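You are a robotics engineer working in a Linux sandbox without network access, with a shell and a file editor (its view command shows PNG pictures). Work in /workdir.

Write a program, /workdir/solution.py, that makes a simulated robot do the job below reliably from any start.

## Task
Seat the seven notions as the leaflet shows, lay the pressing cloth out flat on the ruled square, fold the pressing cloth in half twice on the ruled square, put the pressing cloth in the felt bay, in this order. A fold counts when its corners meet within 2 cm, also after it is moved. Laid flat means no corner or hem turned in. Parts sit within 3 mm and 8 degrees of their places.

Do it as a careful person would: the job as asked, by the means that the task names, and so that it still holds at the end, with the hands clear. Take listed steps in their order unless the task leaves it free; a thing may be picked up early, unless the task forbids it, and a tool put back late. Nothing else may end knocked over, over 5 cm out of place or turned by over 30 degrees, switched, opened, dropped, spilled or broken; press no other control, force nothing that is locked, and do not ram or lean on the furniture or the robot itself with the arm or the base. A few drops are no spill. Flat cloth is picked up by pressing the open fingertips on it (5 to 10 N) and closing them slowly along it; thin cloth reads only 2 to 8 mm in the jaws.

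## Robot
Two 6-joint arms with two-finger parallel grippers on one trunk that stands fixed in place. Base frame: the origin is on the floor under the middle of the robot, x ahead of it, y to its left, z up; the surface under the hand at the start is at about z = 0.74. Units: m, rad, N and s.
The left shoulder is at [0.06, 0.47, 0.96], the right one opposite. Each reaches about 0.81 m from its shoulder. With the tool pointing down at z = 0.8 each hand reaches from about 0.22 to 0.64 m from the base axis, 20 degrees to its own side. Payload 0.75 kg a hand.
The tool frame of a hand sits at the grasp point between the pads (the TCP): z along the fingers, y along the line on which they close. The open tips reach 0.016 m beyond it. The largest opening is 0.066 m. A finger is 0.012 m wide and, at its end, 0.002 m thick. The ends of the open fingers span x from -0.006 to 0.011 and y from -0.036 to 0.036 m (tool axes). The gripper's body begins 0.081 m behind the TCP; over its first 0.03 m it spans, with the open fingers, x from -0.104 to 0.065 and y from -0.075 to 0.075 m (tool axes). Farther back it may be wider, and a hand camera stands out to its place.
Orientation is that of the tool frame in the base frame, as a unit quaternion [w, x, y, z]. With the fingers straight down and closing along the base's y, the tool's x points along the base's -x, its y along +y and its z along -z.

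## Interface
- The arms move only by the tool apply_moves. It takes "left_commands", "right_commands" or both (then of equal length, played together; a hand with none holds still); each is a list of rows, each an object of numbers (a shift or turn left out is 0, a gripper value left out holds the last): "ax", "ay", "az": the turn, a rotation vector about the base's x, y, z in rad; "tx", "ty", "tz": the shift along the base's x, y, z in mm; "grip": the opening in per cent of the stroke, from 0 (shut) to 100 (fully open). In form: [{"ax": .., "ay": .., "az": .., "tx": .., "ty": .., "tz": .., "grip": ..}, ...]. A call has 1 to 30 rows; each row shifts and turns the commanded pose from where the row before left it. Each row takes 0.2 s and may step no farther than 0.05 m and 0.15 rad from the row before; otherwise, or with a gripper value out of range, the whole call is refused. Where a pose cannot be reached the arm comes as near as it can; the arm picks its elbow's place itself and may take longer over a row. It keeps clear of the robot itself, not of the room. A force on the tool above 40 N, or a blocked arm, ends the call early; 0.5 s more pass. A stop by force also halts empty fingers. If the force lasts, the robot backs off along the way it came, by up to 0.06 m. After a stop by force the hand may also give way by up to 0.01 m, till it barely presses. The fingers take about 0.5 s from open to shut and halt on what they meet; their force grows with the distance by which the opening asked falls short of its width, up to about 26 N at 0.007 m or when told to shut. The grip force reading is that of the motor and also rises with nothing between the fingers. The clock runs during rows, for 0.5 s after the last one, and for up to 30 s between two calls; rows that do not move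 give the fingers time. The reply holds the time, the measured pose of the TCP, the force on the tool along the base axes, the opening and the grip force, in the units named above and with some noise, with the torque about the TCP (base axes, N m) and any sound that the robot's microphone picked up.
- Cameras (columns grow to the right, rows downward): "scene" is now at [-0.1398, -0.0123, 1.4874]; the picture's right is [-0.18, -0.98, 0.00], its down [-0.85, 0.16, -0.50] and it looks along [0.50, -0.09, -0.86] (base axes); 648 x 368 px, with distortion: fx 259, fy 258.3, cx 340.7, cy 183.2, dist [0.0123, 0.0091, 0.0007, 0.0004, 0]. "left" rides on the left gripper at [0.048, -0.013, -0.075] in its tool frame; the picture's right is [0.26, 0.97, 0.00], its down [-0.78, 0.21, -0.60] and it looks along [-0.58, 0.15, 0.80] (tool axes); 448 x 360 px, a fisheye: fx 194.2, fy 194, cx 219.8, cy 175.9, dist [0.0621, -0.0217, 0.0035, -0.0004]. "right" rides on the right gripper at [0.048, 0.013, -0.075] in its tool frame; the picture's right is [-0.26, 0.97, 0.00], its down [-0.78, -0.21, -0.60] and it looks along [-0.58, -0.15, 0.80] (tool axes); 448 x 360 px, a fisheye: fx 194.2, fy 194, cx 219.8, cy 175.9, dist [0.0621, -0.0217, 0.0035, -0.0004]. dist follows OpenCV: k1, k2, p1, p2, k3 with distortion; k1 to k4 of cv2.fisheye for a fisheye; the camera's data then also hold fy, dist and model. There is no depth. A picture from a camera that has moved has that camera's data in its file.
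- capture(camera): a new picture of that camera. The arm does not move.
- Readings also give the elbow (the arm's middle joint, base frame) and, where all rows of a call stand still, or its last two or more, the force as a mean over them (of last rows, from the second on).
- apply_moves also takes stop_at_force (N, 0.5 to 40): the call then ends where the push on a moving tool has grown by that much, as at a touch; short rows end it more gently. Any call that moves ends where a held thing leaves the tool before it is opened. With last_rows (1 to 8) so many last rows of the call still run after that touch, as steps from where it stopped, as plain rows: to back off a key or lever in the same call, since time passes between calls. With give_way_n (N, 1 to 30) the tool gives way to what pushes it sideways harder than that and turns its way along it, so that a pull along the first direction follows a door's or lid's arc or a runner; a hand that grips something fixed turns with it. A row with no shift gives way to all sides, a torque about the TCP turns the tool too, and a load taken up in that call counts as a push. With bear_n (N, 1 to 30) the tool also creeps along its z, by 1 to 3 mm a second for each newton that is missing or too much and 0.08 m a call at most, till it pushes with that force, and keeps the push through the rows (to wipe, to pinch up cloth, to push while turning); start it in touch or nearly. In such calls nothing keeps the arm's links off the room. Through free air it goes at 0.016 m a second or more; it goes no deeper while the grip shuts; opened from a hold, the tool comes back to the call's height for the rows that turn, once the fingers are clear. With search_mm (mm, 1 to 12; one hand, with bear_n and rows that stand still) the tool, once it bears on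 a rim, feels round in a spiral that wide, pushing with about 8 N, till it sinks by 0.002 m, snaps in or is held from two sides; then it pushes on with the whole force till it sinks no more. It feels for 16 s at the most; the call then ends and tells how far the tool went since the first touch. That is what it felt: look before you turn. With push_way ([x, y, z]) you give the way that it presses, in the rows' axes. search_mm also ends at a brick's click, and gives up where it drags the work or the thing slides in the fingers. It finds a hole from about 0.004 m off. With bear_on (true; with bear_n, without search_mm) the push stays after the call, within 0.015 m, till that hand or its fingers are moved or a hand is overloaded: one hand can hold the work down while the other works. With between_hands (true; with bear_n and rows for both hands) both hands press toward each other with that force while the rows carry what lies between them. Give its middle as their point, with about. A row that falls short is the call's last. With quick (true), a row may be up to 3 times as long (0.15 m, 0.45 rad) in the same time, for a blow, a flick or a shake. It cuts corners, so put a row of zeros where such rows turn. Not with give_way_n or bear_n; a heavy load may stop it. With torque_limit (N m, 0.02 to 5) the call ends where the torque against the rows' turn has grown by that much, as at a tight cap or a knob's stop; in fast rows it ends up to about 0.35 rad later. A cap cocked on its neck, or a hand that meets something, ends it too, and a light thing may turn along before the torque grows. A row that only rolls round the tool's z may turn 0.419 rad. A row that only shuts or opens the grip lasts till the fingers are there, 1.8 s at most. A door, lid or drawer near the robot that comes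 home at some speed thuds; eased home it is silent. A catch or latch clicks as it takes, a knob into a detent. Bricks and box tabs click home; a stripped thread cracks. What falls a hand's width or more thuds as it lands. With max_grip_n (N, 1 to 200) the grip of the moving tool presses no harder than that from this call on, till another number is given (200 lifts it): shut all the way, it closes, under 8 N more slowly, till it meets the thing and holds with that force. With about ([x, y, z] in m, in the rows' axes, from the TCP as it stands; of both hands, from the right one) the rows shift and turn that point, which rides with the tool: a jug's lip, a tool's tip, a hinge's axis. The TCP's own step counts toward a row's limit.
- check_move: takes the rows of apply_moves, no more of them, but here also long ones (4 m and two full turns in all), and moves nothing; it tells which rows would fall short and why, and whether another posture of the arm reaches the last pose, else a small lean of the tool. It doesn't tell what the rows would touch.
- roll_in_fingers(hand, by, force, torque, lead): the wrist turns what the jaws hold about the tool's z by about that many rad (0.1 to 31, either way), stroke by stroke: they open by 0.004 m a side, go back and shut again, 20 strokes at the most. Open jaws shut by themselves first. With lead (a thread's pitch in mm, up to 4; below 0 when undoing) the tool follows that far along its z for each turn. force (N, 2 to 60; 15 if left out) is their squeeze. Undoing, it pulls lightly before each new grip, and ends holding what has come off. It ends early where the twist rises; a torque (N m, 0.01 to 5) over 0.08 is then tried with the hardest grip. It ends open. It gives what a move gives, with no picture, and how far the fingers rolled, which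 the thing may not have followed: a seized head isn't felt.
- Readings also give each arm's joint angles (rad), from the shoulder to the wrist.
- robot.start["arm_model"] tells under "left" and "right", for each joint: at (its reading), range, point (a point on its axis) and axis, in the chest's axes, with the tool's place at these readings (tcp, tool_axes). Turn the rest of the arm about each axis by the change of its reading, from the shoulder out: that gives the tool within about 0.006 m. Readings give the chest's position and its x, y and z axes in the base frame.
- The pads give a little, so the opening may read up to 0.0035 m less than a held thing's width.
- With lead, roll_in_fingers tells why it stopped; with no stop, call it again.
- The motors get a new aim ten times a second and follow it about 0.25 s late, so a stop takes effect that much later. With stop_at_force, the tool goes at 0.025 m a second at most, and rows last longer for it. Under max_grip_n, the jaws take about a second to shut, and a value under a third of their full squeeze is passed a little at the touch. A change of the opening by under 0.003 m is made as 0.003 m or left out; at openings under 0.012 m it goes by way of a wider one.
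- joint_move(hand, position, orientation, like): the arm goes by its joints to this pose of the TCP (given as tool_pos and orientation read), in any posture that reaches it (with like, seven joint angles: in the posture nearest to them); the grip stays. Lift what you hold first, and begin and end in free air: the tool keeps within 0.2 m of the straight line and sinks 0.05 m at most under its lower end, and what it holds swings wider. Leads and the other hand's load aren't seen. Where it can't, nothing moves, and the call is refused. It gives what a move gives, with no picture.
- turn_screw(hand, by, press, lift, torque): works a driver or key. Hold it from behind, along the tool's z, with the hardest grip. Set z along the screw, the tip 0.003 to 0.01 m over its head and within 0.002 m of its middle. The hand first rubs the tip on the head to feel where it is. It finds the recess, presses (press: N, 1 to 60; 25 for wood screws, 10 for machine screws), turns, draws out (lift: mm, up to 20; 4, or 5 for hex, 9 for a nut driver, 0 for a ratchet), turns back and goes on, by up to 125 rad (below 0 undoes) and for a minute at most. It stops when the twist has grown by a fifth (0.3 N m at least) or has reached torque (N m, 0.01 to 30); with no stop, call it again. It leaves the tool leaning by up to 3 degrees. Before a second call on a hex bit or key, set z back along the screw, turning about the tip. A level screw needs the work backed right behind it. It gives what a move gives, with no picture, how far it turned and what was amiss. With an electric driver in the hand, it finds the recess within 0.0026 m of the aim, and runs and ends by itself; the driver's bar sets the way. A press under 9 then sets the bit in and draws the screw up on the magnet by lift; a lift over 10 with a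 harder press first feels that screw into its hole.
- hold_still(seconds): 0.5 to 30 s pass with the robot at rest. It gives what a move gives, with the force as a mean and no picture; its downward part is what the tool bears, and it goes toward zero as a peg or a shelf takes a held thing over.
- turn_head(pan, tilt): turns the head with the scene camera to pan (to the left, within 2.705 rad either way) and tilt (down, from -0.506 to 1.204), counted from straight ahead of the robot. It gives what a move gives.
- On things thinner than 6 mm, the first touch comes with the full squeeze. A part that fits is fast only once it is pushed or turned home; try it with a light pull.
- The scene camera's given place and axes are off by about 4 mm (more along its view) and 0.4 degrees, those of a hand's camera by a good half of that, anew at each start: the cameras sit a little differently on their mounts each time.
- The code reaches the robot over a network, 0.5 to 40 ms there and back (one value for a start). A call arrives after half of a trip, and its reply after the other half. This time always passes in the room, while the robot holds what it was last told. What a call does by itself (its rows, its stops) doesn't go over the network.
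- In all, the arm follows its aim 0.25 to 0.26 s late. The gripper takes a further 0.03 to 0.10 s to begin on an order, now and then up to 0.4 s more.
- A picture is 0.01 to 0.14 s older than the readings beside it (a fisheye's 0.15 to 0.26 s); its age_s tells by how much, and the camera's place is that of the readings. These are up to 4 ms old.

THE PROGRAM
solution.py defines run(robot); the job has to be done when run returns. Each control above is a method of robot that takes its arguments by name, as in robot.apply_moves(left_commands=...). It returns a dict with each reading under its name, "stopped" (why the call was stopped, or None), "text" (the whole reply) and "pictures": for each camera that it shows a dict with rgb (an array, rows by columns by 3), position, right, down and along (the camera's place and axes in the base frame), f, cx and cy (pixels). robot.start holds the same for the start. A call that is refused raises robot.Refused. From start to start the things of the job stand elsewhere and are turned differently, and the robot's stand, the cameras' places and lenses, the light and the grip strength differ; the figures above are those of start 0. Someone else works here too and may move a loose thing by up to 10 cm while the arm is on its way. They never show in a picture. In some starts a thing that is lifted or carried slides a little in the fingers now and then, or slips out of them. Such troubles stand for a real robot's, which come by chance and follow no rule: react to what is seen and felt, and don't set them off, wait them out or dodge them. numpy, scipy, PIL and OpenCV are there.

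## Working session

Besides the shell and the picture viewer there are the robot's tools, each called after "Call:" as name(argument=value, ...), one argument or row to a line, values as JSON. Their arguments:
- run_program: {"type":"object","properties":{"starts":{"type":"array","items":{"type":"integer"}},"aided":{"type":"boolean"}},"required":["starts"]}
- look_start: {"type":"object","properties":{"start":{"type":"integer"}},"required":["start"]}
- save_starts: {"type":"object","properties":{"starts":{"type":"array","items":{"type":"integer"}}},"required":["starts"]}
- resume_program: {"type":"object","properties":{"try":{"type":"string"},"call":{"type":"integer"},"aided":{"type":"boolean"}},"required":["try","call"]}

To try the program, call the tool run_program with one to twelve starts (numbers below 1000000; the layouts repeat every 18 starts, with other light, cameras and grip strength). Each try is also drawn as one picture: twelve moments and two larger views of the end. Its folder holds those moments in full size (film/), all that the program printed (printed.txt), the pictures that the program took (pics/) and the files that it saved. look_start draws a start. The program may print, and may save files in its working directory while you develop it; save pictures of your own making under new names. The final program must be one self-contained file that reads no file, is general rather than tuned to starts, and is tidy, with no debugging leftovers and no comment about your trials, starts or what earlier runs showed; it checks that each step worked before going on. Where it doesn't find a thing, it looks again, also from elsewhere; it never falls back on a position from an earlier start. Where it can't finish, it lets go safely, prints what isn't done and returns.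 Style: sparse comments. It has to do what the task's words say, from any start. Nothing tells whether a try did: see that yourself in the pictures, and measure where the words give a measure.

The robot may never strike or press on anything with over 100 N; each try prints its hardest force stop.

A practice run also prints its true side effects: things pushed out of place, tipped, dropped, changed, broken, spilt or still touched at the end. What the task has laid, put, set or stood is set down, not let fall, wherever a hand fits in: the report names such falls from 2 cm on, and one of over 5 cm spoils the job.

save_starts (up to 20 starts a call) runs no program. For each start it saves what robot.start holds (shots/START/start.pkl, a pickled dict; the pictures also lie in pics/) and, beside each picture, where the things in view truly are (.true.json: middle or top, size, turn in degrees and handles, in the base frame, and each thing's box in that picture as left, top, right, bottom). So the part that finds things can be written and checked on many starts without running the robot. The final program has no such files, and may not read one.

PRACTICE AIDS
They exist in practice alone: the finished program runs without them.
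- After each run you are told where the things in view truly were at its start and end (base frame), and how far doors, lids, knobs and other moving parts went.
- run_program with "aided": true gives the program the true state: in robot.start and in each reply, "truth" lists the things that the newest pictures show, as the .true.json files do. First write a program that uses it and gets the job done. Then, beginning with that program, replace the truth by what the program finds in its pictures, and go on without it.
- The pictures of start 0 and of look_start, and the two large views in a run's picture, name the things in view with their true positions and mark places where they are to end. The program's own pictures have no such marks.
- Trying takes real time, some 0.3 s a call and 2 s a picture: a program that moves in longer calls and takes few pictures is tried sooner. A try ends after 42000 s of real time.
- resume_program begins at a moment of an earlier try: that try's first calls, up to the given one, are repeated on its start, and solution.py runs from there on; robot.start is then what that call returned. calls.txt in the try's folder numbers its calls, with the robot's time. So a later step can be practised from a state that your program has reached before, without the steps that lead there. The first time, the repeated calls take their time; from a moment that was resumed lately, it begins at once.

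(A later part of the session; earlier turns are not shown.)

```bash
cd /workdir && cat src/f_notions.py
```

```text
OVERHEAD = 0.835
PITCHES = (0, -0.15, 0.15, -0.3, 0.3, -0.45, 0.45, -0.6)
# Places and yaws from the middle of the ruled square.
LOOKOUTS = {"left": [(-0.07, 0.32, 0.2, -0.2), (-0.07, 0.44, 0.2, -0.2), (0.02, 0.27, 0.2, -0.3), (-0.1, 0.33, 0.16, -0.9),
                     (-0.08, 0.17, 0.2, -0.6), (0.04, 0.24, 0.16, -0.3), (-0.1, 0.3, 0.16, 0.6), (0.0, 0.46, 0.17, 0.0)],
            "right": [(-0.08, -0.3, 0.19, 0.0), (-0.1, -0.25, 0.2, -0.5), (-0.08, -0.38, 0.2, 0.5), (-0.02, -0.3, 0.24, 0.0),
                      (-0.08, -0.1, 0.2, 0.3), (-0.08, 0.03, 0.2, 0.6), (0.03, -0.08, 0.2, 0.4)]}


def tray_solids(tray, notions):
    """The tray's walls and the things that stand on its board."""
    x, y = BAY_SIZE / 2
    walls = [([-x - 0.007, -y - 0.007], [-x, y + 0.007]), ([x, -y - 0.007], [x + 0.007, y + 0.007]),
             ([-x, -y - 0.007], [x, -y]), ([-x, y], [x, y + 0.007])]
    solids = [Solid(tray, BAY + np.r_[low, -BOARD], BAY + np.r_[high, 0.028]) for low, high in walls]
    for notion in notions:
        empty = (notion.radius + 0.005 if notion.ringed else 0.006, notion.entry)
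        solids.append(post(tray(notion.seat), *((notion.radius + 0.003, notion.height) if notion.seated else empty)))
    return solids


def loose(notions):
    return [notion for notion in notions if not notion.seated and notion.pose is not None]


def obstacles(rig, notions, but):
    others = [notion for notion in notions if notion is not but]
    return surroundings(rig) + [notion.solid() for notion in loose(others)] + tray_solids(rig.tray, others)


def clear_look(rig, arm):
    view = look_on_mat(rig, arm)
    view.clear = in_clear(view)
    return view


def rise_to(arm, z):
    return arm.pose.shifted(UP * max(0, z - tip_of(arm)[2]))


def lookouts(rig, arm, near=None):
    """Takes the hand to its lookouts one by one, those first that are near a given place."""
    poses = [arm.over(rig.mat([x, y, z]), yaw) for x, y, z, yaw in LOOKOUTS[arm.name]]
    for pose in poses if near is None else sorted(poses, key=lambda pose: length((pose.p - near)[:2])):
        rig.go(arm, [rise_to(arm, OVERHEAD), pose], within=0.02)
        yield


def retreat(rig, arm):
    next(lookouts(rig, arm))


def floor_plan(rig):
    """Where loose notions may stand."""
    plan = Plan((0.18, rig.mat.p[0] + 0.2), rig.mat.p[1] + np.array([-0.52, 0.62]), 0.0015, TABLE + 0.003)
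    plan.points[(np.abs(rig.tray.local(plan.points)[..., :2]) < [0.18, 0.125]).all(-1), 2] = rig.tray.p[2]
    plan.points[(np.abs(rig.mat.local(plan.points)[..., :2]) < [0.18, 0.17]).all(-1) & (plan.points[..., 2] < TABLE + BOARD), 2] = TABLE
    return plan


def identify(notions, views, plan):
    """Places those notions anew that were not known or whose old place these views show; False if some are missing."""
    sought = [notion for notion in notions if not notion.seated and (notion.pose is None or any(map(notion.in_sight, views)))]
    taken = [notion for notion in notions if notion not in sought]
    for notion in sorted(sought, key=lambda notion: -notion.radius):
        poses = [pose for _, pose in sightings(notion, views, plan, 12)
                 if all(length((pose.p - other.pose.p)[:2]) > 0.8 * (other.radius + notion.radius) for other in taken)
                 and (not notion.thread or thread_colour(views, pose.p) == notion.thread)]
        notion.pose = poses[0] if poses else None
        taken += [notion] * bool(poses)
    return len(taken) == len(notions)


def find_notions(rig, notions, near=None):
    """Looks from more and more places while loose notions are missing."""
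    views, plan = [], floor_plan(rig)
    for arm in rig.arms[::-1 if near is not None and near[1] < rig.mat.p[1] + 0.18 else 1]:
        rig.let_go([arm], OPENING, 1)
        found = False
        for _ in lookouts(rig, arm, near):
            views.append(clear_look(rig, arm))
            found = len(views) >= 2 + (near is None) and identify(notions, views, plan)
            if found:
                break
        retreat(rig, arm)
        if found:
            return


def spot(notion, view, within=0.02):
    """The notion's pose if the view shows it standing about where it was."""
    x, y, z = notion.pose.p
    plan = Plan((x - 0.04 - within, x + 0.04 + within), (y - 0.04 - within, y + 0.04 + within), 0.001, z)
    for _, pose in sightings(notion, [view], plan, 3):
        if length(pose.p - notion.pose.p) < within:
            return pose
    fit = notion.fit(view, view.clear, notion.pose, [0.003, 0.003, 0.001, 0, 0, 0], [6, 4, 2, 2])
    return fit.pose if fit.shown > 0.7 and fit.share > 0.7 else None


def holding(hold, foot, yaw):
    """The hand's pose that stands what it holds at this place."""
    return Pose(foot, turn(UP * yaw)) * hold.inverse()


def ways(arm, hold, foot, width, solids):
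    """The yaws at which the hand fits in at this place, each after its cost, the easiest first."""
    options = []
    for swing in np.radians(np.arange(-150, 151, 10)):
        pose = holding(hold, foot, arm.outward(foot) + swing)
        room = clearance(pose, width, solids) if arm.reaches(pose) else 0
        if room > 0:
            options.append((0.1 * swing ** 2 + 3 * max(0, 1 - room / 0.012) ** 2, arm.outward(foot) + swing))
    return sorted(options)


def plan_pick(arm, notion, goal, solids, twist=None):
    """The easiest hold and yaw for taking the notion so that it can be stood at the goal, turned by the twist."""
    options = []
    for pitch in PITCHES:
        R = tool_axes(0.0, [pitch, 0])
        hold = Pose(UP * notion.waist - R @ [0, 0, TIP - (notion.waist - notion.tips) / np.cos(pitch)], R).inverse()
        puts = ways(arm, hold, goal, 2 * notion.radius + 0.01, solids)
        takes = ways(arm, hold, notion.pose.p, 2 * notion.radius + 0.014, solids) if puts else []
        options += [(a + b + 3 * abs(pitch), hold, take) for (a, take), (b, put) in itertools.product(takes, puts)
                    if twist is None or abs(wrap(put - take - twist)) < 0.09]
        if any(cost < 0.3 + 3 * abs(pitch) for cost, _, _ in options):
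            break
    return min(options, key=lambda option: option[0])[1:] if options else None


def holds(arm, notion):
    return 1.45 * notion.radius - 0.002 < arm.width < 2 * notion.radius + 0.003


def check_hold(arm, notion, view):
    """Measures how the notion sits between the fingers; False if it is not there."""
    if not holds(arm, notion):
        return False
    hand, clear = view.pose * view.mount.inverse(), np.ones_like(view.clear)
    fit = notion.fit(view, clear, hand * notion.hold, [0.002, 0.0005, 0.002, 0.002, notion.height / 2, 0], [5, 3, 2, 2])
    if fit.share < 0.75:
        fits = [notion.fit(view, clear, hand * notion.hold * Pose([x, 0, z], turn([0, tilt, 0])), [0.004, 0.0005, 0.004, 0.002, 0.1, 0], [8, 5, 3, 2])
                for x, z, tilt in lattice([-0.004, 0, 0.004], [0.005, 0, -0.005, -0.01], [-0.2, 0, 0.2])]
        fit = max([fit] + fits, key=lambda other: other.share + 0.08 * (other is fit))
    if fit.share > 0.5:
        notion.hold = hand.inverse() * fit.pose
    notion.pose = hand * notion.hold
    notion.fitted = fit
    return True


def approach(rig, arm, notion, choose):
    """Takes the open hand to just over the notion while looking at it; gives the hold and yaw, or None."""
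    height, last = OVERHEAD - notion.pose.p[2], None
    for _ in range(6):
        way = choose()
        if way is None:
            return None
        goal = holding(way[0], notion.pose.p, way[1])
        near = last is not None and length(last.p - goal.p) < 0.005 and length(last.twist_to(goal)[3:]) < 0.2
        if near and height < notion.height + 0.011:
            return way
        if near:
            height = notion.height + 0.01
            rig.go(arm, goal.shifted(UP * (height - notion.tips)), 0.015, min(2 * notion.radius + 0.022, OPENING), 0.002)
        else:
            height = OVERHEAD - notion.pose.p[2]
            rig.go(arm, [rise_to(arm, OVERHEAD), goal.shifted(UP * (height - notion.tips))], width=OPENING, within=0.006)
        view, last = clear_look(rig, arm), goal
        seen = spot(notion, view)
        if seen is None:
            return None
        notion.pose = Pose(at_height(seen.p, notion.pose.p[2]), seen.R)
        if notion.cue is yellow and notion.tab is None:
            notion.tab = tab_bearing(view, seen)
    return None


def pick_up(rig, arm, notion, choose):
    way = approach(rig, arm, notion, choose)
    if way is None:
        return False
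    hold, yaw = way
    pose, opening = holding(hold, notion.pose.p, yaw), min(2 * notion.radius + 0.014, OPENING)
    if rig.move({arm: [pose.shifted(UP * (notion.height - notion.tips + 0.006)), pose]}, 0.007, {arm: opening}):
        rig.settle({arm: pose}, 0.0018, 3)
        rig.grip({arm: 2 * notion.radius - 0.003}, 4)
        rig.grip({arm: 0.0}, 2)
        notion.hold = arm.pose.inverse() * Pose(notion.pose.p, turn(UP * yaw))
        notion.hold.p[1] = 0
        notion.tab = None if notion.tab is None else notion.tab - yaw
        rig.move({arm: arm.pose.shifted(UP * 0.015)}, 0.008)
        if check_hold(arm, notion, clear_look(rig, arm)):
            return True
    rig.let_go([arm], opening)
    return False


def carry(rig, arm, notion, goal, solids):
    """Takes the held notion to above the goal, no higher than what lies between asks for."""
    points = np.concatenate([hand_points(arm.width), notion.hold(notion.points)])
    for level in np.arange(max((goal * notion.hold).p[2], TABLE + 0.022), 0.84, 0.01):
        route = [pose.shifted(UP * max(0, level - (pose * notion.hold).p[2])) for pose in (arm.pose, goal)]
        if all(solid.gap(arm.between(*route, t)(points)) > 0.008 for t in np.linspace(0, 1, 25) for solid in solids if solid is not PLATFORM):
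            break
    return rig.go(arm, route, 0.022, within=0.004) and holds(arm, notion)


def release(rig, arm, notion):
    rig.grip({arm: arm.width + 0.003}, 3)
    rig.let_go([arm], 2 * notion.radius + 0.009, 2)
    rig.move({arm: [arm.pose.shifted(UP * (notion.height - notion.tips + 0.004)), rise_to(arm, OVERHEAD)]}, 0.012)


def relay_place(rig, solids):
    """A free crossing of the ruling that both hands reach."""
    aim = np.array([max(0.31, rig.mat.p[0] - 0.15), min(0.0, rig.mat.p[1] + 0.15), TABLE])
    return min(rig.mat(lattice(*np.outer(MAT, np.arange(-3, 4) / 8), [0])),
               key=lambda p: length(p - aim) + 5 * max(0, 0.06 - min(solid.gap(p[None] + UP * 0.01) for solid in solids)))


def stand_at_relay(rig, arm, notion, solids):
    place = relay_place(rig, solids)
    for _ in range(3):
        options = ways(arm, notion.hold, place, arm.width + 0.012, solids)
        yaw = options[0][1] if options else arm.outward(place)
        if not (carry(rig, arm, notion, holding(notion.hold, place + UP * 0.01, yaw), solids) and check_hold(arm, notion, clear_look(rig, arm))):
            return False
        if notion.pose.R[2, 2] > 0.97:
            break
    rig.go(arm, holding(notion.hold, place + UP * 0.006, yaw), 0.01, within=0.003)
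    rig.move({arm: holding(notion.hold, place - UP * 0.0005, yaw)}, 0.003)
    release(rig, arm, notion)
    notion.pose = Pose(place, np.eye(3))
    return True


def hand_over(rig, arm, notion, notions):
    """Stands the notion on the ruled square, where the right hand takes it best."""
    solids = obstacles(rig, notions, notion)
    return (pick_up(rig, arm, notion, lambda: plan_pick(arm, notion, relay_place(rig, solids), solids))
            and stand_at_relay(rig, arm, notion, solids))


def look_at_tray(rig, notions, held=None):
    """The view of the right camera with the tray's pose in it, which also checks what the hand holds."""
    view = clear_look(rig, rig.right)
    if held and not check_hold(rig.right, held, view):
        return view, None
    hidden = [held.pose(held.points)] if held else []
    hidden += [notion.pose(notion.points) for notion in notions if notion.seated]
    tray = see_tray(view, rig.tray, hidden)
    if tray is not None:
        rig.tray = flat_pose(0, 0, bearing(tray.R[:, 0]), TABLE + BOARD)
        rig.tray.p[:2] = (tray([-0.12, 0, 0]) - rig.tray([-0.12, 0, 0]))[:2]
        for notion in notions:
            if notion.seated:
                notion.pose = rig.tray * Pose(notion.seat, np.eye(3))
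    return view, tray


def find_tray(rig, notions):
    if not any(look_at_tray(rig, notions)[1] for _ in lookouts(rig, rig.right)):
        raise Failed("the fitting tray was not found")


def off_seat(rig, notion, notions):
    """Where the held notion's foot is from its seat and how much it tilts, with the seat's place; None if unseen."""
    tray = look_at_tray(rig, notions, notion)[1]
    if tray is None:
        return None
    seat = tray(notion.seat)
    return notion.pose.p - seat, length(np.cross(notion.pose.R[:, 2], tray.R[:, 2])), seat


def line_up(rig, notion, notions, yaw, aim):
    """Brings the held notion to this offset from its seat and gives the seat's place; None if that is not near."""
    for _ in range(4):
        seen = off_seat(rig, notion, notions)
        if seen is None or length((seen[0] - aim)[:2]) > 0.015:
            return None
        off, tilt, seat = seen
        print("   off", (1e3 * off).round(1), round(np.degrees(tilt), 1), (1e3 * notion.hold.p).round(1), round(notion.fitted.share, 2))
        if length((off - aim)[:2]) < 0.002 and abs((off - aim)[2]) < 0.004 and tilt < 0.05:
            break
        rig.go(rig.right, holding(notion.hold, seat + aim, yaw), 0.008, within=0.0012)
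    return seat


def insert(rig, notion, notions, yaw):
    """Lowers the notion onto its seat; where it catches on the way in, it is tried a little aside."""
    arm = rig.right
    for aside in [np.zeros(3)] * 2 + list(0.0015 * heading(np.array([0, 2, 1, 3]) * np.pi / 2)):
        seat = line_up(rig, notion, notions, yaw, aside + UP * (notion.entry + 0.007))
        if seat is None:
            return False
        rig.move({arm: [holding(notion.hold, seat + aside + UP * (notion.entry + z), yaw) for z in (0.003, -0.005)]}, 0.0025)
        seen = off_seat(rig, notion, notions)
        if seen is None:
            return False
        off, tilt, seat = seen
        print("   in ", (1e3 * off).round(1), round(np.degrees(tilt), 1), (1e3 * notion.hold.p).round(1), round(notion.fitted.share, 2), arm.force)
        if off[2] < notion.entry - 0.0025 and length(off[:2]) < 0.003 and tilt < 0.09:
            tips = (tip_of(arm) - notion.pose.p)[2]
            low = max(0.0015, notion.ringed * (notion.entry + 0.002 - tips))
            if off[2] > low + 0.001:
                rig.move({arm: arm.pose.shifted(UP * (low - off[2]))}, 0.004)
            print("   down", (1e3 * ((arm.pose * notion.hold).p - seat)).round(1), arm.force)
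            return True
        rig.move({arm: arm.pose.shifted(UP * (notion.entry + 0.007 - off[2]))}, 0.005)
    return False


def sits_home(rig, notion, notions):
    notion.seated, notion.pose = True, rig.tray * Pose(notion.seat, np.eye(3))
    view, tray = look_at_tray(rig, notions)
    home = (tray or rig.tray) * Pose(notion.seat, np.eye(3))
    fit = notion.fit(view, view.clear, home, [0.002, 0.002, 0.002, 0.02, 0.02, 0], [5, 3, 2, 2], notion.ringed * (notion.entry + 0.003) - 0.001)
    off = home.local(fit.pose(UP * notion.height / 2)) - UP * notion.height / 2
    tilt = length(np.cross(fit.pose.R[:, 2], home.R[:, 2]))
    print("   home", (1e3 * off).round(1), round(np.degrees(tilt), 1), round(fit.share, 2), tray is not None)
    notion.seated = fit.share > 0.5 and length(off[:2]) < 0.0035 and off[2] < 0.006 and tilt < 0.14
    return notion.seated


def plan_seating(rig, notion, solids):
    """The tape measure's tab is to face the tray's front, as on the leaflet."""
    twist = None if notion.tab is None else bearing(-rig.tray.R[:, 0]) - notion.tab
    return plan_pick(rig.right, notion, rig.tray(notion.seat), solids, twist)


def seat_notion(rig, notion, notions):
    arm, solids = rig.right, obstacles(rig, notions, notion)
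    if not pick_up(rig, arm, notion, lambda: plan_seating(rig, notion, solids)):
        return False
    for _ in range(3):
        seat, solids = rig.tray(notion.seat), obstacles(rig, notions, notion)
        options = ways(arm, notion.hold, seat, arm.width + 0.009, solids)
        if not options:
            return False
        yaw = options[0][1]
        if notion.tab is not None:
            wanted = bearing(-rig.tray.R[:, 0]) - notion.tab
            yaw = wanted if any(abs(wrap(wanted - option[1])) < 0.18 for option in options) else yaw
        above = holding(notion.hold, seat + UP * (notion.entry + 0.008), yaw)
        if not carry(rig, arm, notion, above, solids + [Solid(rig.tray, [-0.18, -0.125, -BOARD], [0.18, 0.125, 0.03])]):
            return False
        if insert(rig, notion, notions, yaw):
            release(rig, arm, notion)
            return sits_home(rig, notion, notions)
        if not holds(arm, notion) or length(rig.tray(notion.seat) - seat) < 0.01:
            return False
    return False


def seat_notions(rig):
    notions = the_notions()
    find_tray(rig, notions)
    for notion in notions:
        near, relayed = None, False
        for _ in range(10):
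            if notion.pose is None:
                find_notions(rig, notions, near)
            if notion.pose is None:
                break
            notion.tab = None
            arm = rig.right if length(rig.right.lean_to_reach(notion.pose.p + UP * 0.03)) == 0 else rig.left
            if relayed or (arm is rig.right and notion.cue is not yellow and plan_seating(rig, notion, obstacles(rig, notions, notion))):
                arm, relayed = rig.right, False
                if seat_notion(rig, notion, notions):
                    break
            else:
                relayed = hand_over(rig, arm, notion, notions)
            if not relayed and notion.hold is not None and holds(arm, notion):
                relayed = stand_at_relay(rig, arm, notion, obstacles(rig, notions, notion))
            if not relayed:
                near, notion.pose = arm.pose.p, None
            if arm is rig.right:
                find_tray(rig, notions)
            retreat(rig, arm)
        if not notion.seated:
            raise Failed(f"the {notion.name} could not be seated")
        retreat(rig, rig.right)
    return notions
```

```bash
cd /workdir && cat src/c_mat.py src/d_cloth_sight.py
```

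```text
MAT = np.array([0.36, 0.38])
MAT_COLOUR = np.array([0.81, 1.0, 0.89])
MAT_LINES = joined([segment(*(np.array([[t, -0.5, 0], [t, 0.5, 0]])[:, order] * np.r_[MAT, 1]), 32)
                    for t in np.arange(-3, 4) / 8 for order in ([0, 1, 2], [1, 0, 2])])


def ruled_lines(rgb, size=7):
    """Where a picture is green, and how strongly pale lines stand out on that green."""
    smooth = blur(rgb, 0.8)
    ground = cv2.morphologyEx(smooth, cv2.MORPH_OPEN, np.ones((size, size), np.uint8))
    r, g, b = np.moveaxis(ground, -1, 0)
    green = ((g > 1.02 * r) & (g > 1.02 * b) & (2 * g > 1.1 * (r + b)) & (g > 60) & (r > 0.55 * g)).astype(np.float32)
    return green, (smooth[..., 0] - r) / (g + 20) * cv2.erode(green, np.ones((3, 3), np.uint8))


def along_ridges(ridges):
    return lambda uv: ndimage.gaussian_filter1d(sample(ridges, uv), 1.5, axis=1)


def find_mat(view):
    green, ridges = ruled_lines(view.rgb, 5)
    plan = Plan((0.0, 0.95), (-0.7, 0.5), 0.004)
    seen = plan.draw(view, green)
    lines = blur(np.clip(plan.draw(view, ridges) / 0.05, 0, 1), 1.0)
    stencil = Plan((-0.26, 0.261), (-0.26, 0.261), 0.004)
    best = (0, None)
    for yaw in np.radians(np.arange(-30, 31, 2)):
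        local = flat_pose(0, 0, yaw).local(stencil.points)[..., :2] / MAT
        edge = np.abs(local).max(-1)
        area = np.where(edge < 0.5, 1, -1.0 * (edge < 0.55)).astype(np.float32)
        ruled = ((np.abs(wrap(local, 1 / 8)).min(-1) < 0.01) & (edge < 0.48)).astype(np.float32)
        rating = cv2.filter2D(seen, -1, area, borderType=0) + cv2.filter2D(lines, -1, ruled, borderType=0)
        _, top, _, place = cv2.minMaxLoc(rating)
        if top > best[0]:
            best = (top, np.r_[plan.point(place)[:2], yaw])
    if best[0] < 3000:
        return None
    points, along = MAT_LINES

    def curves(x):
        mat = flat_pose(*(best[1] + x))
        return view.project(mat(points)), view.project(mat(points + 1e-4 * along))

    fit = Fit(curves, along_ridges(ridges), [0.01, 0.01, 0.05], [4, 3, 2], least=0.015)
    return flat_pose(*(best[1] + fit.x)) if np.isfinite(fit.miss).sum() > 120 else None


def fit_on_mat(view, mat, pivot, spread, spans, start=None):
    """The twist about the pivot that brings a view's camera into line with the mat's ruling."""
    points, along = mat(MAT_LINES[0]), MAT_LINES[1] @ mat.R.T
    hold = Pose(pivot, np.eye(3))
    mount = hold.inverse() * view.pose

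    def curves(x):
        moved = view.placed(hold.nudged(x) * mount)
        return moved.project(points), moved.project(points + 1e-4 * along)

    if not hasattr(view, "ridges"):
        view.green, view.ridges = ruled_lines(view.rgb, 7 if view.fisheye else 5)
    fit = Fit(curves, along_ridges(view.ridges), spread, spans, start, least=0.03 if view.fisheye else 0.015)
    fit.view = view.placed(hold.nudged(fit.x) * mount)
    return fit


def first_fit_on_mat(view, mat, pivot):
    """As fit_on_mat, for an arm that may be several degrees off."""
    view.green, view.ridges = ruled_lines(view.rgb)
    near = blur(np.clip(view.ridges / 0.1, 0, 1), 3)
    cells = (np.array(list(itertools.product(range(-5, 5), range(-5, 5)))) + 0.5) / 8
    centres, inside = mat(np.c_[cells * MAT, np.zeros(len(cells))]), np.abs(cells).max(1) < 0.5
    hold, points = Pose(pivot, np.eye(3)), mat(MAT_LINES[0])
    mount = hold.inverse() * view.pose

    def on_green(moved):
        return sample(view.green, moved.project(centres)) @ np.where(inside, 1, -1)

    def rating(x):
        moved = view.placed(hold.nudged(x) * mount)
        return sample(near, moved.project(points)).sum() + on_green(moved)

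    shifts = [np.zeros(3)] + [0.012 * heading(a) for a in np.arange(4) * np.pi / 2]
    starts = [np.r_[shift, np.radians(angles)] for shift in shifts
              for angles in itertools.product(np.arange(-9, 10, 3), repeat=3)]
    fits = [fit_on_mat(view, mat, pivot, [0.015] * 3 + [0.1] * 3, [12, 8, 5, 3, 2], x)
            for x in sorted(starts, key=rating)[-8:]]
    return max(fits, key=lambda fit: fit.good.sum() + 5 * on_green(fit.view) - 4 * (length(fit.x[:3]) / 0.008) ** 2)


def look_on_mat(rig, arm):
    """A picture whose camera is placed by the mat's ruling, from which the arm learns too."""
    view = rig.look(arm)
    fit = fit_on_mat(view, rig.mat, arm.pose.p, [0.004] * 3 + [0.02] * 3, [10, 6, 3, 2])
    fit.view.sure = fit.good.sum() > 70 and fit.good.sum() > 0.7 * np.isfinite(fit.miss).sum()
    if not fit.view.sure:
        view.sure = False
        return view
    arm.learn(fit.x, fit.info)
    return fit.view


def white_balance(view, mat):
    cells = (np.array(list(itertools.product(range(-4, 4), repeat=2))) + 0.5) / 8
    uv = view.project(mat(np.c_[cells * MAT, np.zeros(len(cells))]))
    colour = np.median(sample(view.rgb, uv)[sample(view.green, uv) > 0.9], 0)
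    return MAT_COLOUR * colour[1] / colour


def calibrate_scene(rig):
    for pan, tilt in ((-0.1, 0.9), (-0.25, 1.0), (0.1, 1.0), (-0.1, 0.75)):
        rig.take(rig.robot.turn_head(pan=pan, tilt=tilt))
        rig.pause()
        view = rig.scene()
        rig.mat = find_mat(view)
        if rig.mat is not None:
            fit = fit_on_mat(view, rig.mat, view.pose.p, [0.005, 0.005, 0.008] + [0.007] * 3, [3, 2, 2])
            rig.scene_fix = fit.view.pose * view.pose.inverse()
            rig.gains["scene"] = white_balance(fit.view, rig.mat)
            return fit.view
    raise Failed("the ruled square was not found")


def calibrate_arm(rig, arm):
    x, y = rig.mat.p[:2]
    near = np.clip(y + arm.side * 0.1, -0.3, 0.04) if arm.side < 0 else max(y + 0.12, 0.0)
    stations = [(x - 0.06, near, 0.97, -0.5), (x - 0.08, near - 0.03 * arm.side, 0.9, 0.0), (x, near, 0.9, -0.9)]
    known = 0
    for *p, swing in stations + [(a, b, c + 0.03, d + 0.3) for a, b, c, d in stations]:
        rig.go(arm, arm.over(p, arm.outward(p) - arm.side * swing), width=OPENING, within=0.02)
        if known:
            known += look_on_mat(rig, arm).sure
        else:
            view = rig.look(arm)
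            offset = fingers_offset(view)
            if offset is None:
                continue
            view.mount = view.mount.shifted(-offset)
            fit = first_fit_on_mat(view.placed(arm.pose * view.mount), rig.mat, arm.pose.p)
            if fit.good.sum() > 150 and length(fit.x[:3]) < 0.028:
                arm.mount_error, known = offset, 1
                arm.learn(fit.x, fit.info)
                rig.gains[arm.name] = white_balance(fit.view, rig.mat)
        if known == 3:
            return
    raise Failed(f"the {arm.name} camera could not be matched to the ruled square")
CLOTH = 0.3
CHECK = CLOTH / 8
BAND = 0.0165


def tints(rgb):
    """How green and how blue each pixel is, whatever its brightness."""
    r, g, b = np.moveaxis(rgb, -1, 0)
    level = (r + g + b) / 3 + 10
    return (g - (r + b) / 2) / level, (b - r) / level


def soft_step(x, width):
    return 0.5 + 0.5 * np.tanh(x / width)


def stripes(u, width):
    """1 on the gingham's blue bands; u runs from a hem that begins with a white one."""
    return soft_step(BAND / 2 - np.abs(wrap(u + BAND / 2, CHECK)), width)


def find_checks(view, mat):
    """Where the cloth's blue checks lie, on the ruled square or off it."""
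    plan = Plan(mat.p[0] + np.array([-0.25, 0.3]), mat.p[1] + np.array([-0.5, 0.7]), 0.003, TABLE + 0.008)
    rgb = plan.draw(view, blur(view.rgb, 0.6))
    blue, level = tints(rgb)[1].astype(np.float32), rgb.mean(-1)
    blue = np.where(level > 0.4 * np.median(level), np.maximum(blue, 0), 0).astype(np.float32)
    checks = (cv2.morphologyEx(blue, cv2.MORPH_TOPHAT, disc(6)) > 0.17) & (blue > 0.22)
    checks &= cv2.dilate(level, disc(5)) > 1.1 * np.median(level)
    count, parts = cv2.connectedComponents(cv2.dilate(checks.astype(np.uint8), disc(6)))
    spots = cv2.connectedComponents(checks.astype(np.uint8))[1]
    votes = [0] + [len(np.unique(spots[checks & (parts == i)])) for i in range(1, count)]
    return plan.points[checks & (parts == np.argmax(votes))] if max(votes) >= 6 else None


class Corner:
    """Where two hems meet; blue tells for each whether it begins with a blue band."""

    def __init__(self, p, hems, blue=(0, 0), misfit=0.0):
        self.p, self.hems, self.blue, self.misfit = p, hems, blue, misfit
        self.inward = unit(unit(hems).sum(0))
        self.tip = p

    @property
    def short(self):
        return (self.tip - self.p) @ self.inward

    def moved_to(self, tip):
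        return self if tip is None else Corner(tip - 0.002 * self.inward, self.hems)

    def next_to(self, other):
        return (sum(self.blue) + sum(other.blue)) % 2 == 1


class ClothMap:
    """The cloth on the ruled square, seen from above."""

    def __init__(self, view, mat, cell=0.0015):
        self.view, self.mat = view, mat
        self.plan = plan = Plan(mat.p[0] + np.array([-0.24, 0.24]), mat.p[1] + np.array([-0.25, 0.25]), cell, TABLE + 0.001)
        rgb = plan.draw(view, blur(view.rgb, 0.5))
        green, blue = tints(rgb)
        level = rgb.mean(-1)
        self.on_mat = (np.abs(mat.local(plan.points)[..., :2]) < MAT / 2 - 0.003).all(-1)
        bare = self.on_mat & (green > 0.11) & (level > 50)
        bright, tint = (np.median(level[bare]), np.median(green[bare])) if bare.sum() > 100 else (150, 0.16)
        self.seen = cv2.erode((level > 0.42 * bright).astype(np.uint8), disc(2)) > 0
        unruled = cv2.morphologyEx(np.where(self.seen, green, 0).astype(np.float32), cv2.MORPH_CLOSE, disc(2))
        self.cover = np.clip((0.75 - unruled / tint) / 0.55, 0, 1)
        self.blue = np.clip(blue * self.cover, -0.1, 1).astype(np.float32)
        checks = (self.blue > 0.25) & self.seen & (self.cover > 0.5)
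        beyond = cv2.dilate(checks.astype(np.uint8), disc(int(0.02 / cell))) > 0
        mask = np.where(self.on_mat, self.cover > 0.5, beyond) & self.seen
        count, parts = cv2.connectedComponents(cv2.morphologyEx(mask.astype(np.uint8), cv2.MORPH_OPEN, disc(2)))
        votes = np.bincount(parts[checks & self.on_mat], minlength=count) * (np.arange(count) > 0)
        self.mask = ndimage.binary_fill_holes((votes > 0.15 * votes.max())[parts])
        self.area = self.mask.sum() * cell ** 2
        self.layers = np.dstack([self.cover, self.blue, self.seen, self.seen & self.on_mat]).astype(np.float32)
        rim = self.mask & ~ndimage.binary_erosion(self.mask)
        self.rim = plan.points[rim & ndimage.binary_erosion(self.seen & self.on_mat, iterations=2)]
        self.enclosed = len(self.rim) / max(rim.sum(), 1)

    def sheet(self):
        """The four corners of spread or folded cloth: near left, near right, far right, far left."""
        if self.area < 0.012:
            return None
        box = cv2.boxPoints(cv2.minAreaRect((1e3 * self.plan.points[self.mask][:, :2]).astype(np.float32))) / 1e3
        box = np.c_[box, np.full(4, self.plan.z)]
        box = box[np.argsort([(bearing(self.mat.R.T @ (p - box.mean(0))) - np.pi / 2) % (2 * np.pi) for p in box])]
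        guesses = [Corner(p, unit([box[(i + 1) % 4] - p, box[i - 1] - p]), misfit=np.inf) for i, p in enumerate(box)]
        return [self.square_corner(guess) or guess for guess in guesses]

    def square_corner(self, guess, start=0.035):
        """Where the hems near a guessed corner would meet, and the tip that the cloth has there."""
        p, hems = guess.p, unit(guess.hems)
        for band in (0.04, 0.02, 0.012):
            along = np.linalg.solve(hems[:, :2].T, (self.rim - p)[:, :2].T)
            lines = []
            for u, v in (along, along[::-1]):
                near = (u > start) & (u < start + 0.08) & (np.abs(v) < band) & (v < u - 0.01)
                if near.sum() < 8 or np.ptp(u[near]) < 0.02:
                    return None
                slope = np.cov(u[near], v[near])[0, 1] / (np.var(u[near]) + 0.007 ** 2)
                lines.append((slope, v[near].mean() - slope * u[near].mean()))
            (a, b), (c, d) = lines
            p = p + np.linalg.solve([[1, -c], [-a, 1]], [d, b]) @ hems
            hems = unit(np.array([[1, a], [c, 1]]) @ hems)
        corner = Corner(p, hems)
        corner.tip = self.tip(corner, 0.07)
        return None if corner.tip is None else corner

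    def tip(self, corner, within):
        """The outline's outermost point near a corner."""
        near = self.rim[length(self.rim - corner.p) < within]
        depth = near @ corner.inward
        return near[depth < depth.min() + 0.002].mean(0) if len(near) > 5 else None

    def corners(self, near=None, within=np.inf):
        found = []
        reach = int(0.02 / self.plan.cell)
        for outline in cv2.findContours(self.mask.astype(np.uint8), cv2.RETR_EXTERNAL, cv2.CHAIN_APPROX_NONE)[0]:
            points = self.plan.point(outline[:, 0])
            a, b = unit(np.roll(points, reach, 0) - points), unit(np.roll(points, -reach, 0) - points)
            sharp = ndimage.gaussian_filter1d((a * b).sum(1), 2, mode="wrap")
            inside = sample(self.mask.astype(np.float32), self.plan.index(points + 0.008 * unit(a + b))) > 0.5
            for i in np.flatnonzero((sharp == ndimage.maximum_filter1d(sharp, reach, mode="wrap")) & (sharp > -0.55) & inside):
                if near is None or length(points[i] - near) < within:
                    found.append(self.match(points[i], unit(a[i] + b[i])))
        return sorted((c for c in found if c.misfit < 1.5), key=lambda c: c.misfit)

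    def match(self, p, inward):
        """Fits the gingham's corner patterns to the outline's point p and keeps the best."""
        u, v = np.meshgrid(*[np.arange(-0.009, 0.056, 0.003)] * 2)
        weight = np.exp(-(np.maximum(u, 0) ** 2 + np.maximum(v, 0) ** 2) / (2 * 0.035 ** 2))
        soft = np.clip(1.0 * length(p - self.view.pose.p) / self.view.focal[0], 0.002, 0.004)
        wedge = soft_step(u, soft) * soft_step(v, soft)
        inner = weight * soft_step(u - 0.002, 0.001) * soft_step(v - 0.002, 0.001)
        angles = bearing(inward) + np.array([np.pi / 4, -np.pi / 4])

        def frame(x):
            return p - 0.002 * inward + np.r_[x[:2] * 0.005, 0], heading(angles + 0.15 * x[2:4]) * (1 + 0.07 * x[4:, None])

        def misses(x, pattern):
            origin, hems = frame(x)
            cover, blue, seen, known = np.moveaxis(sample(self.layers, self.plan.index(
                origin + u[..., None] * hems[0] + v[..., None] * hems[1])), -1, 0)
            w = inner * seen + 1e-6
            blue, pattern = (z - np.average(z, weights=w) for z in (blue, pattern))
            blue, pattern = (z / np.sqrt((w * z * z).sum() + 1e-4) for z in (blue, pattern))
            outline = np.where(known > 0.5, cover - wedge, 0.25) * np.sqrt(weight / weight.sum()) * 5
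            return np.r_[outline.ravel(), (1.3 * np.sqrt(w) * (blue - pattern)).ravel(), 0.1 * x]

        best = None
        for blue in itertools.product((0, 1), repeat=2):
            a, b = (stripes(z - BAND * k, soft) for z, k in zip((u, v), blue))
            x, cost = descend(lambda x: misses(x, a * b + 0.2 * (a + b)), np.zeros(6))
            if best is None or cost < best.misfit:
                best = Corner(*frame(x), blue, cost)
        return best
```

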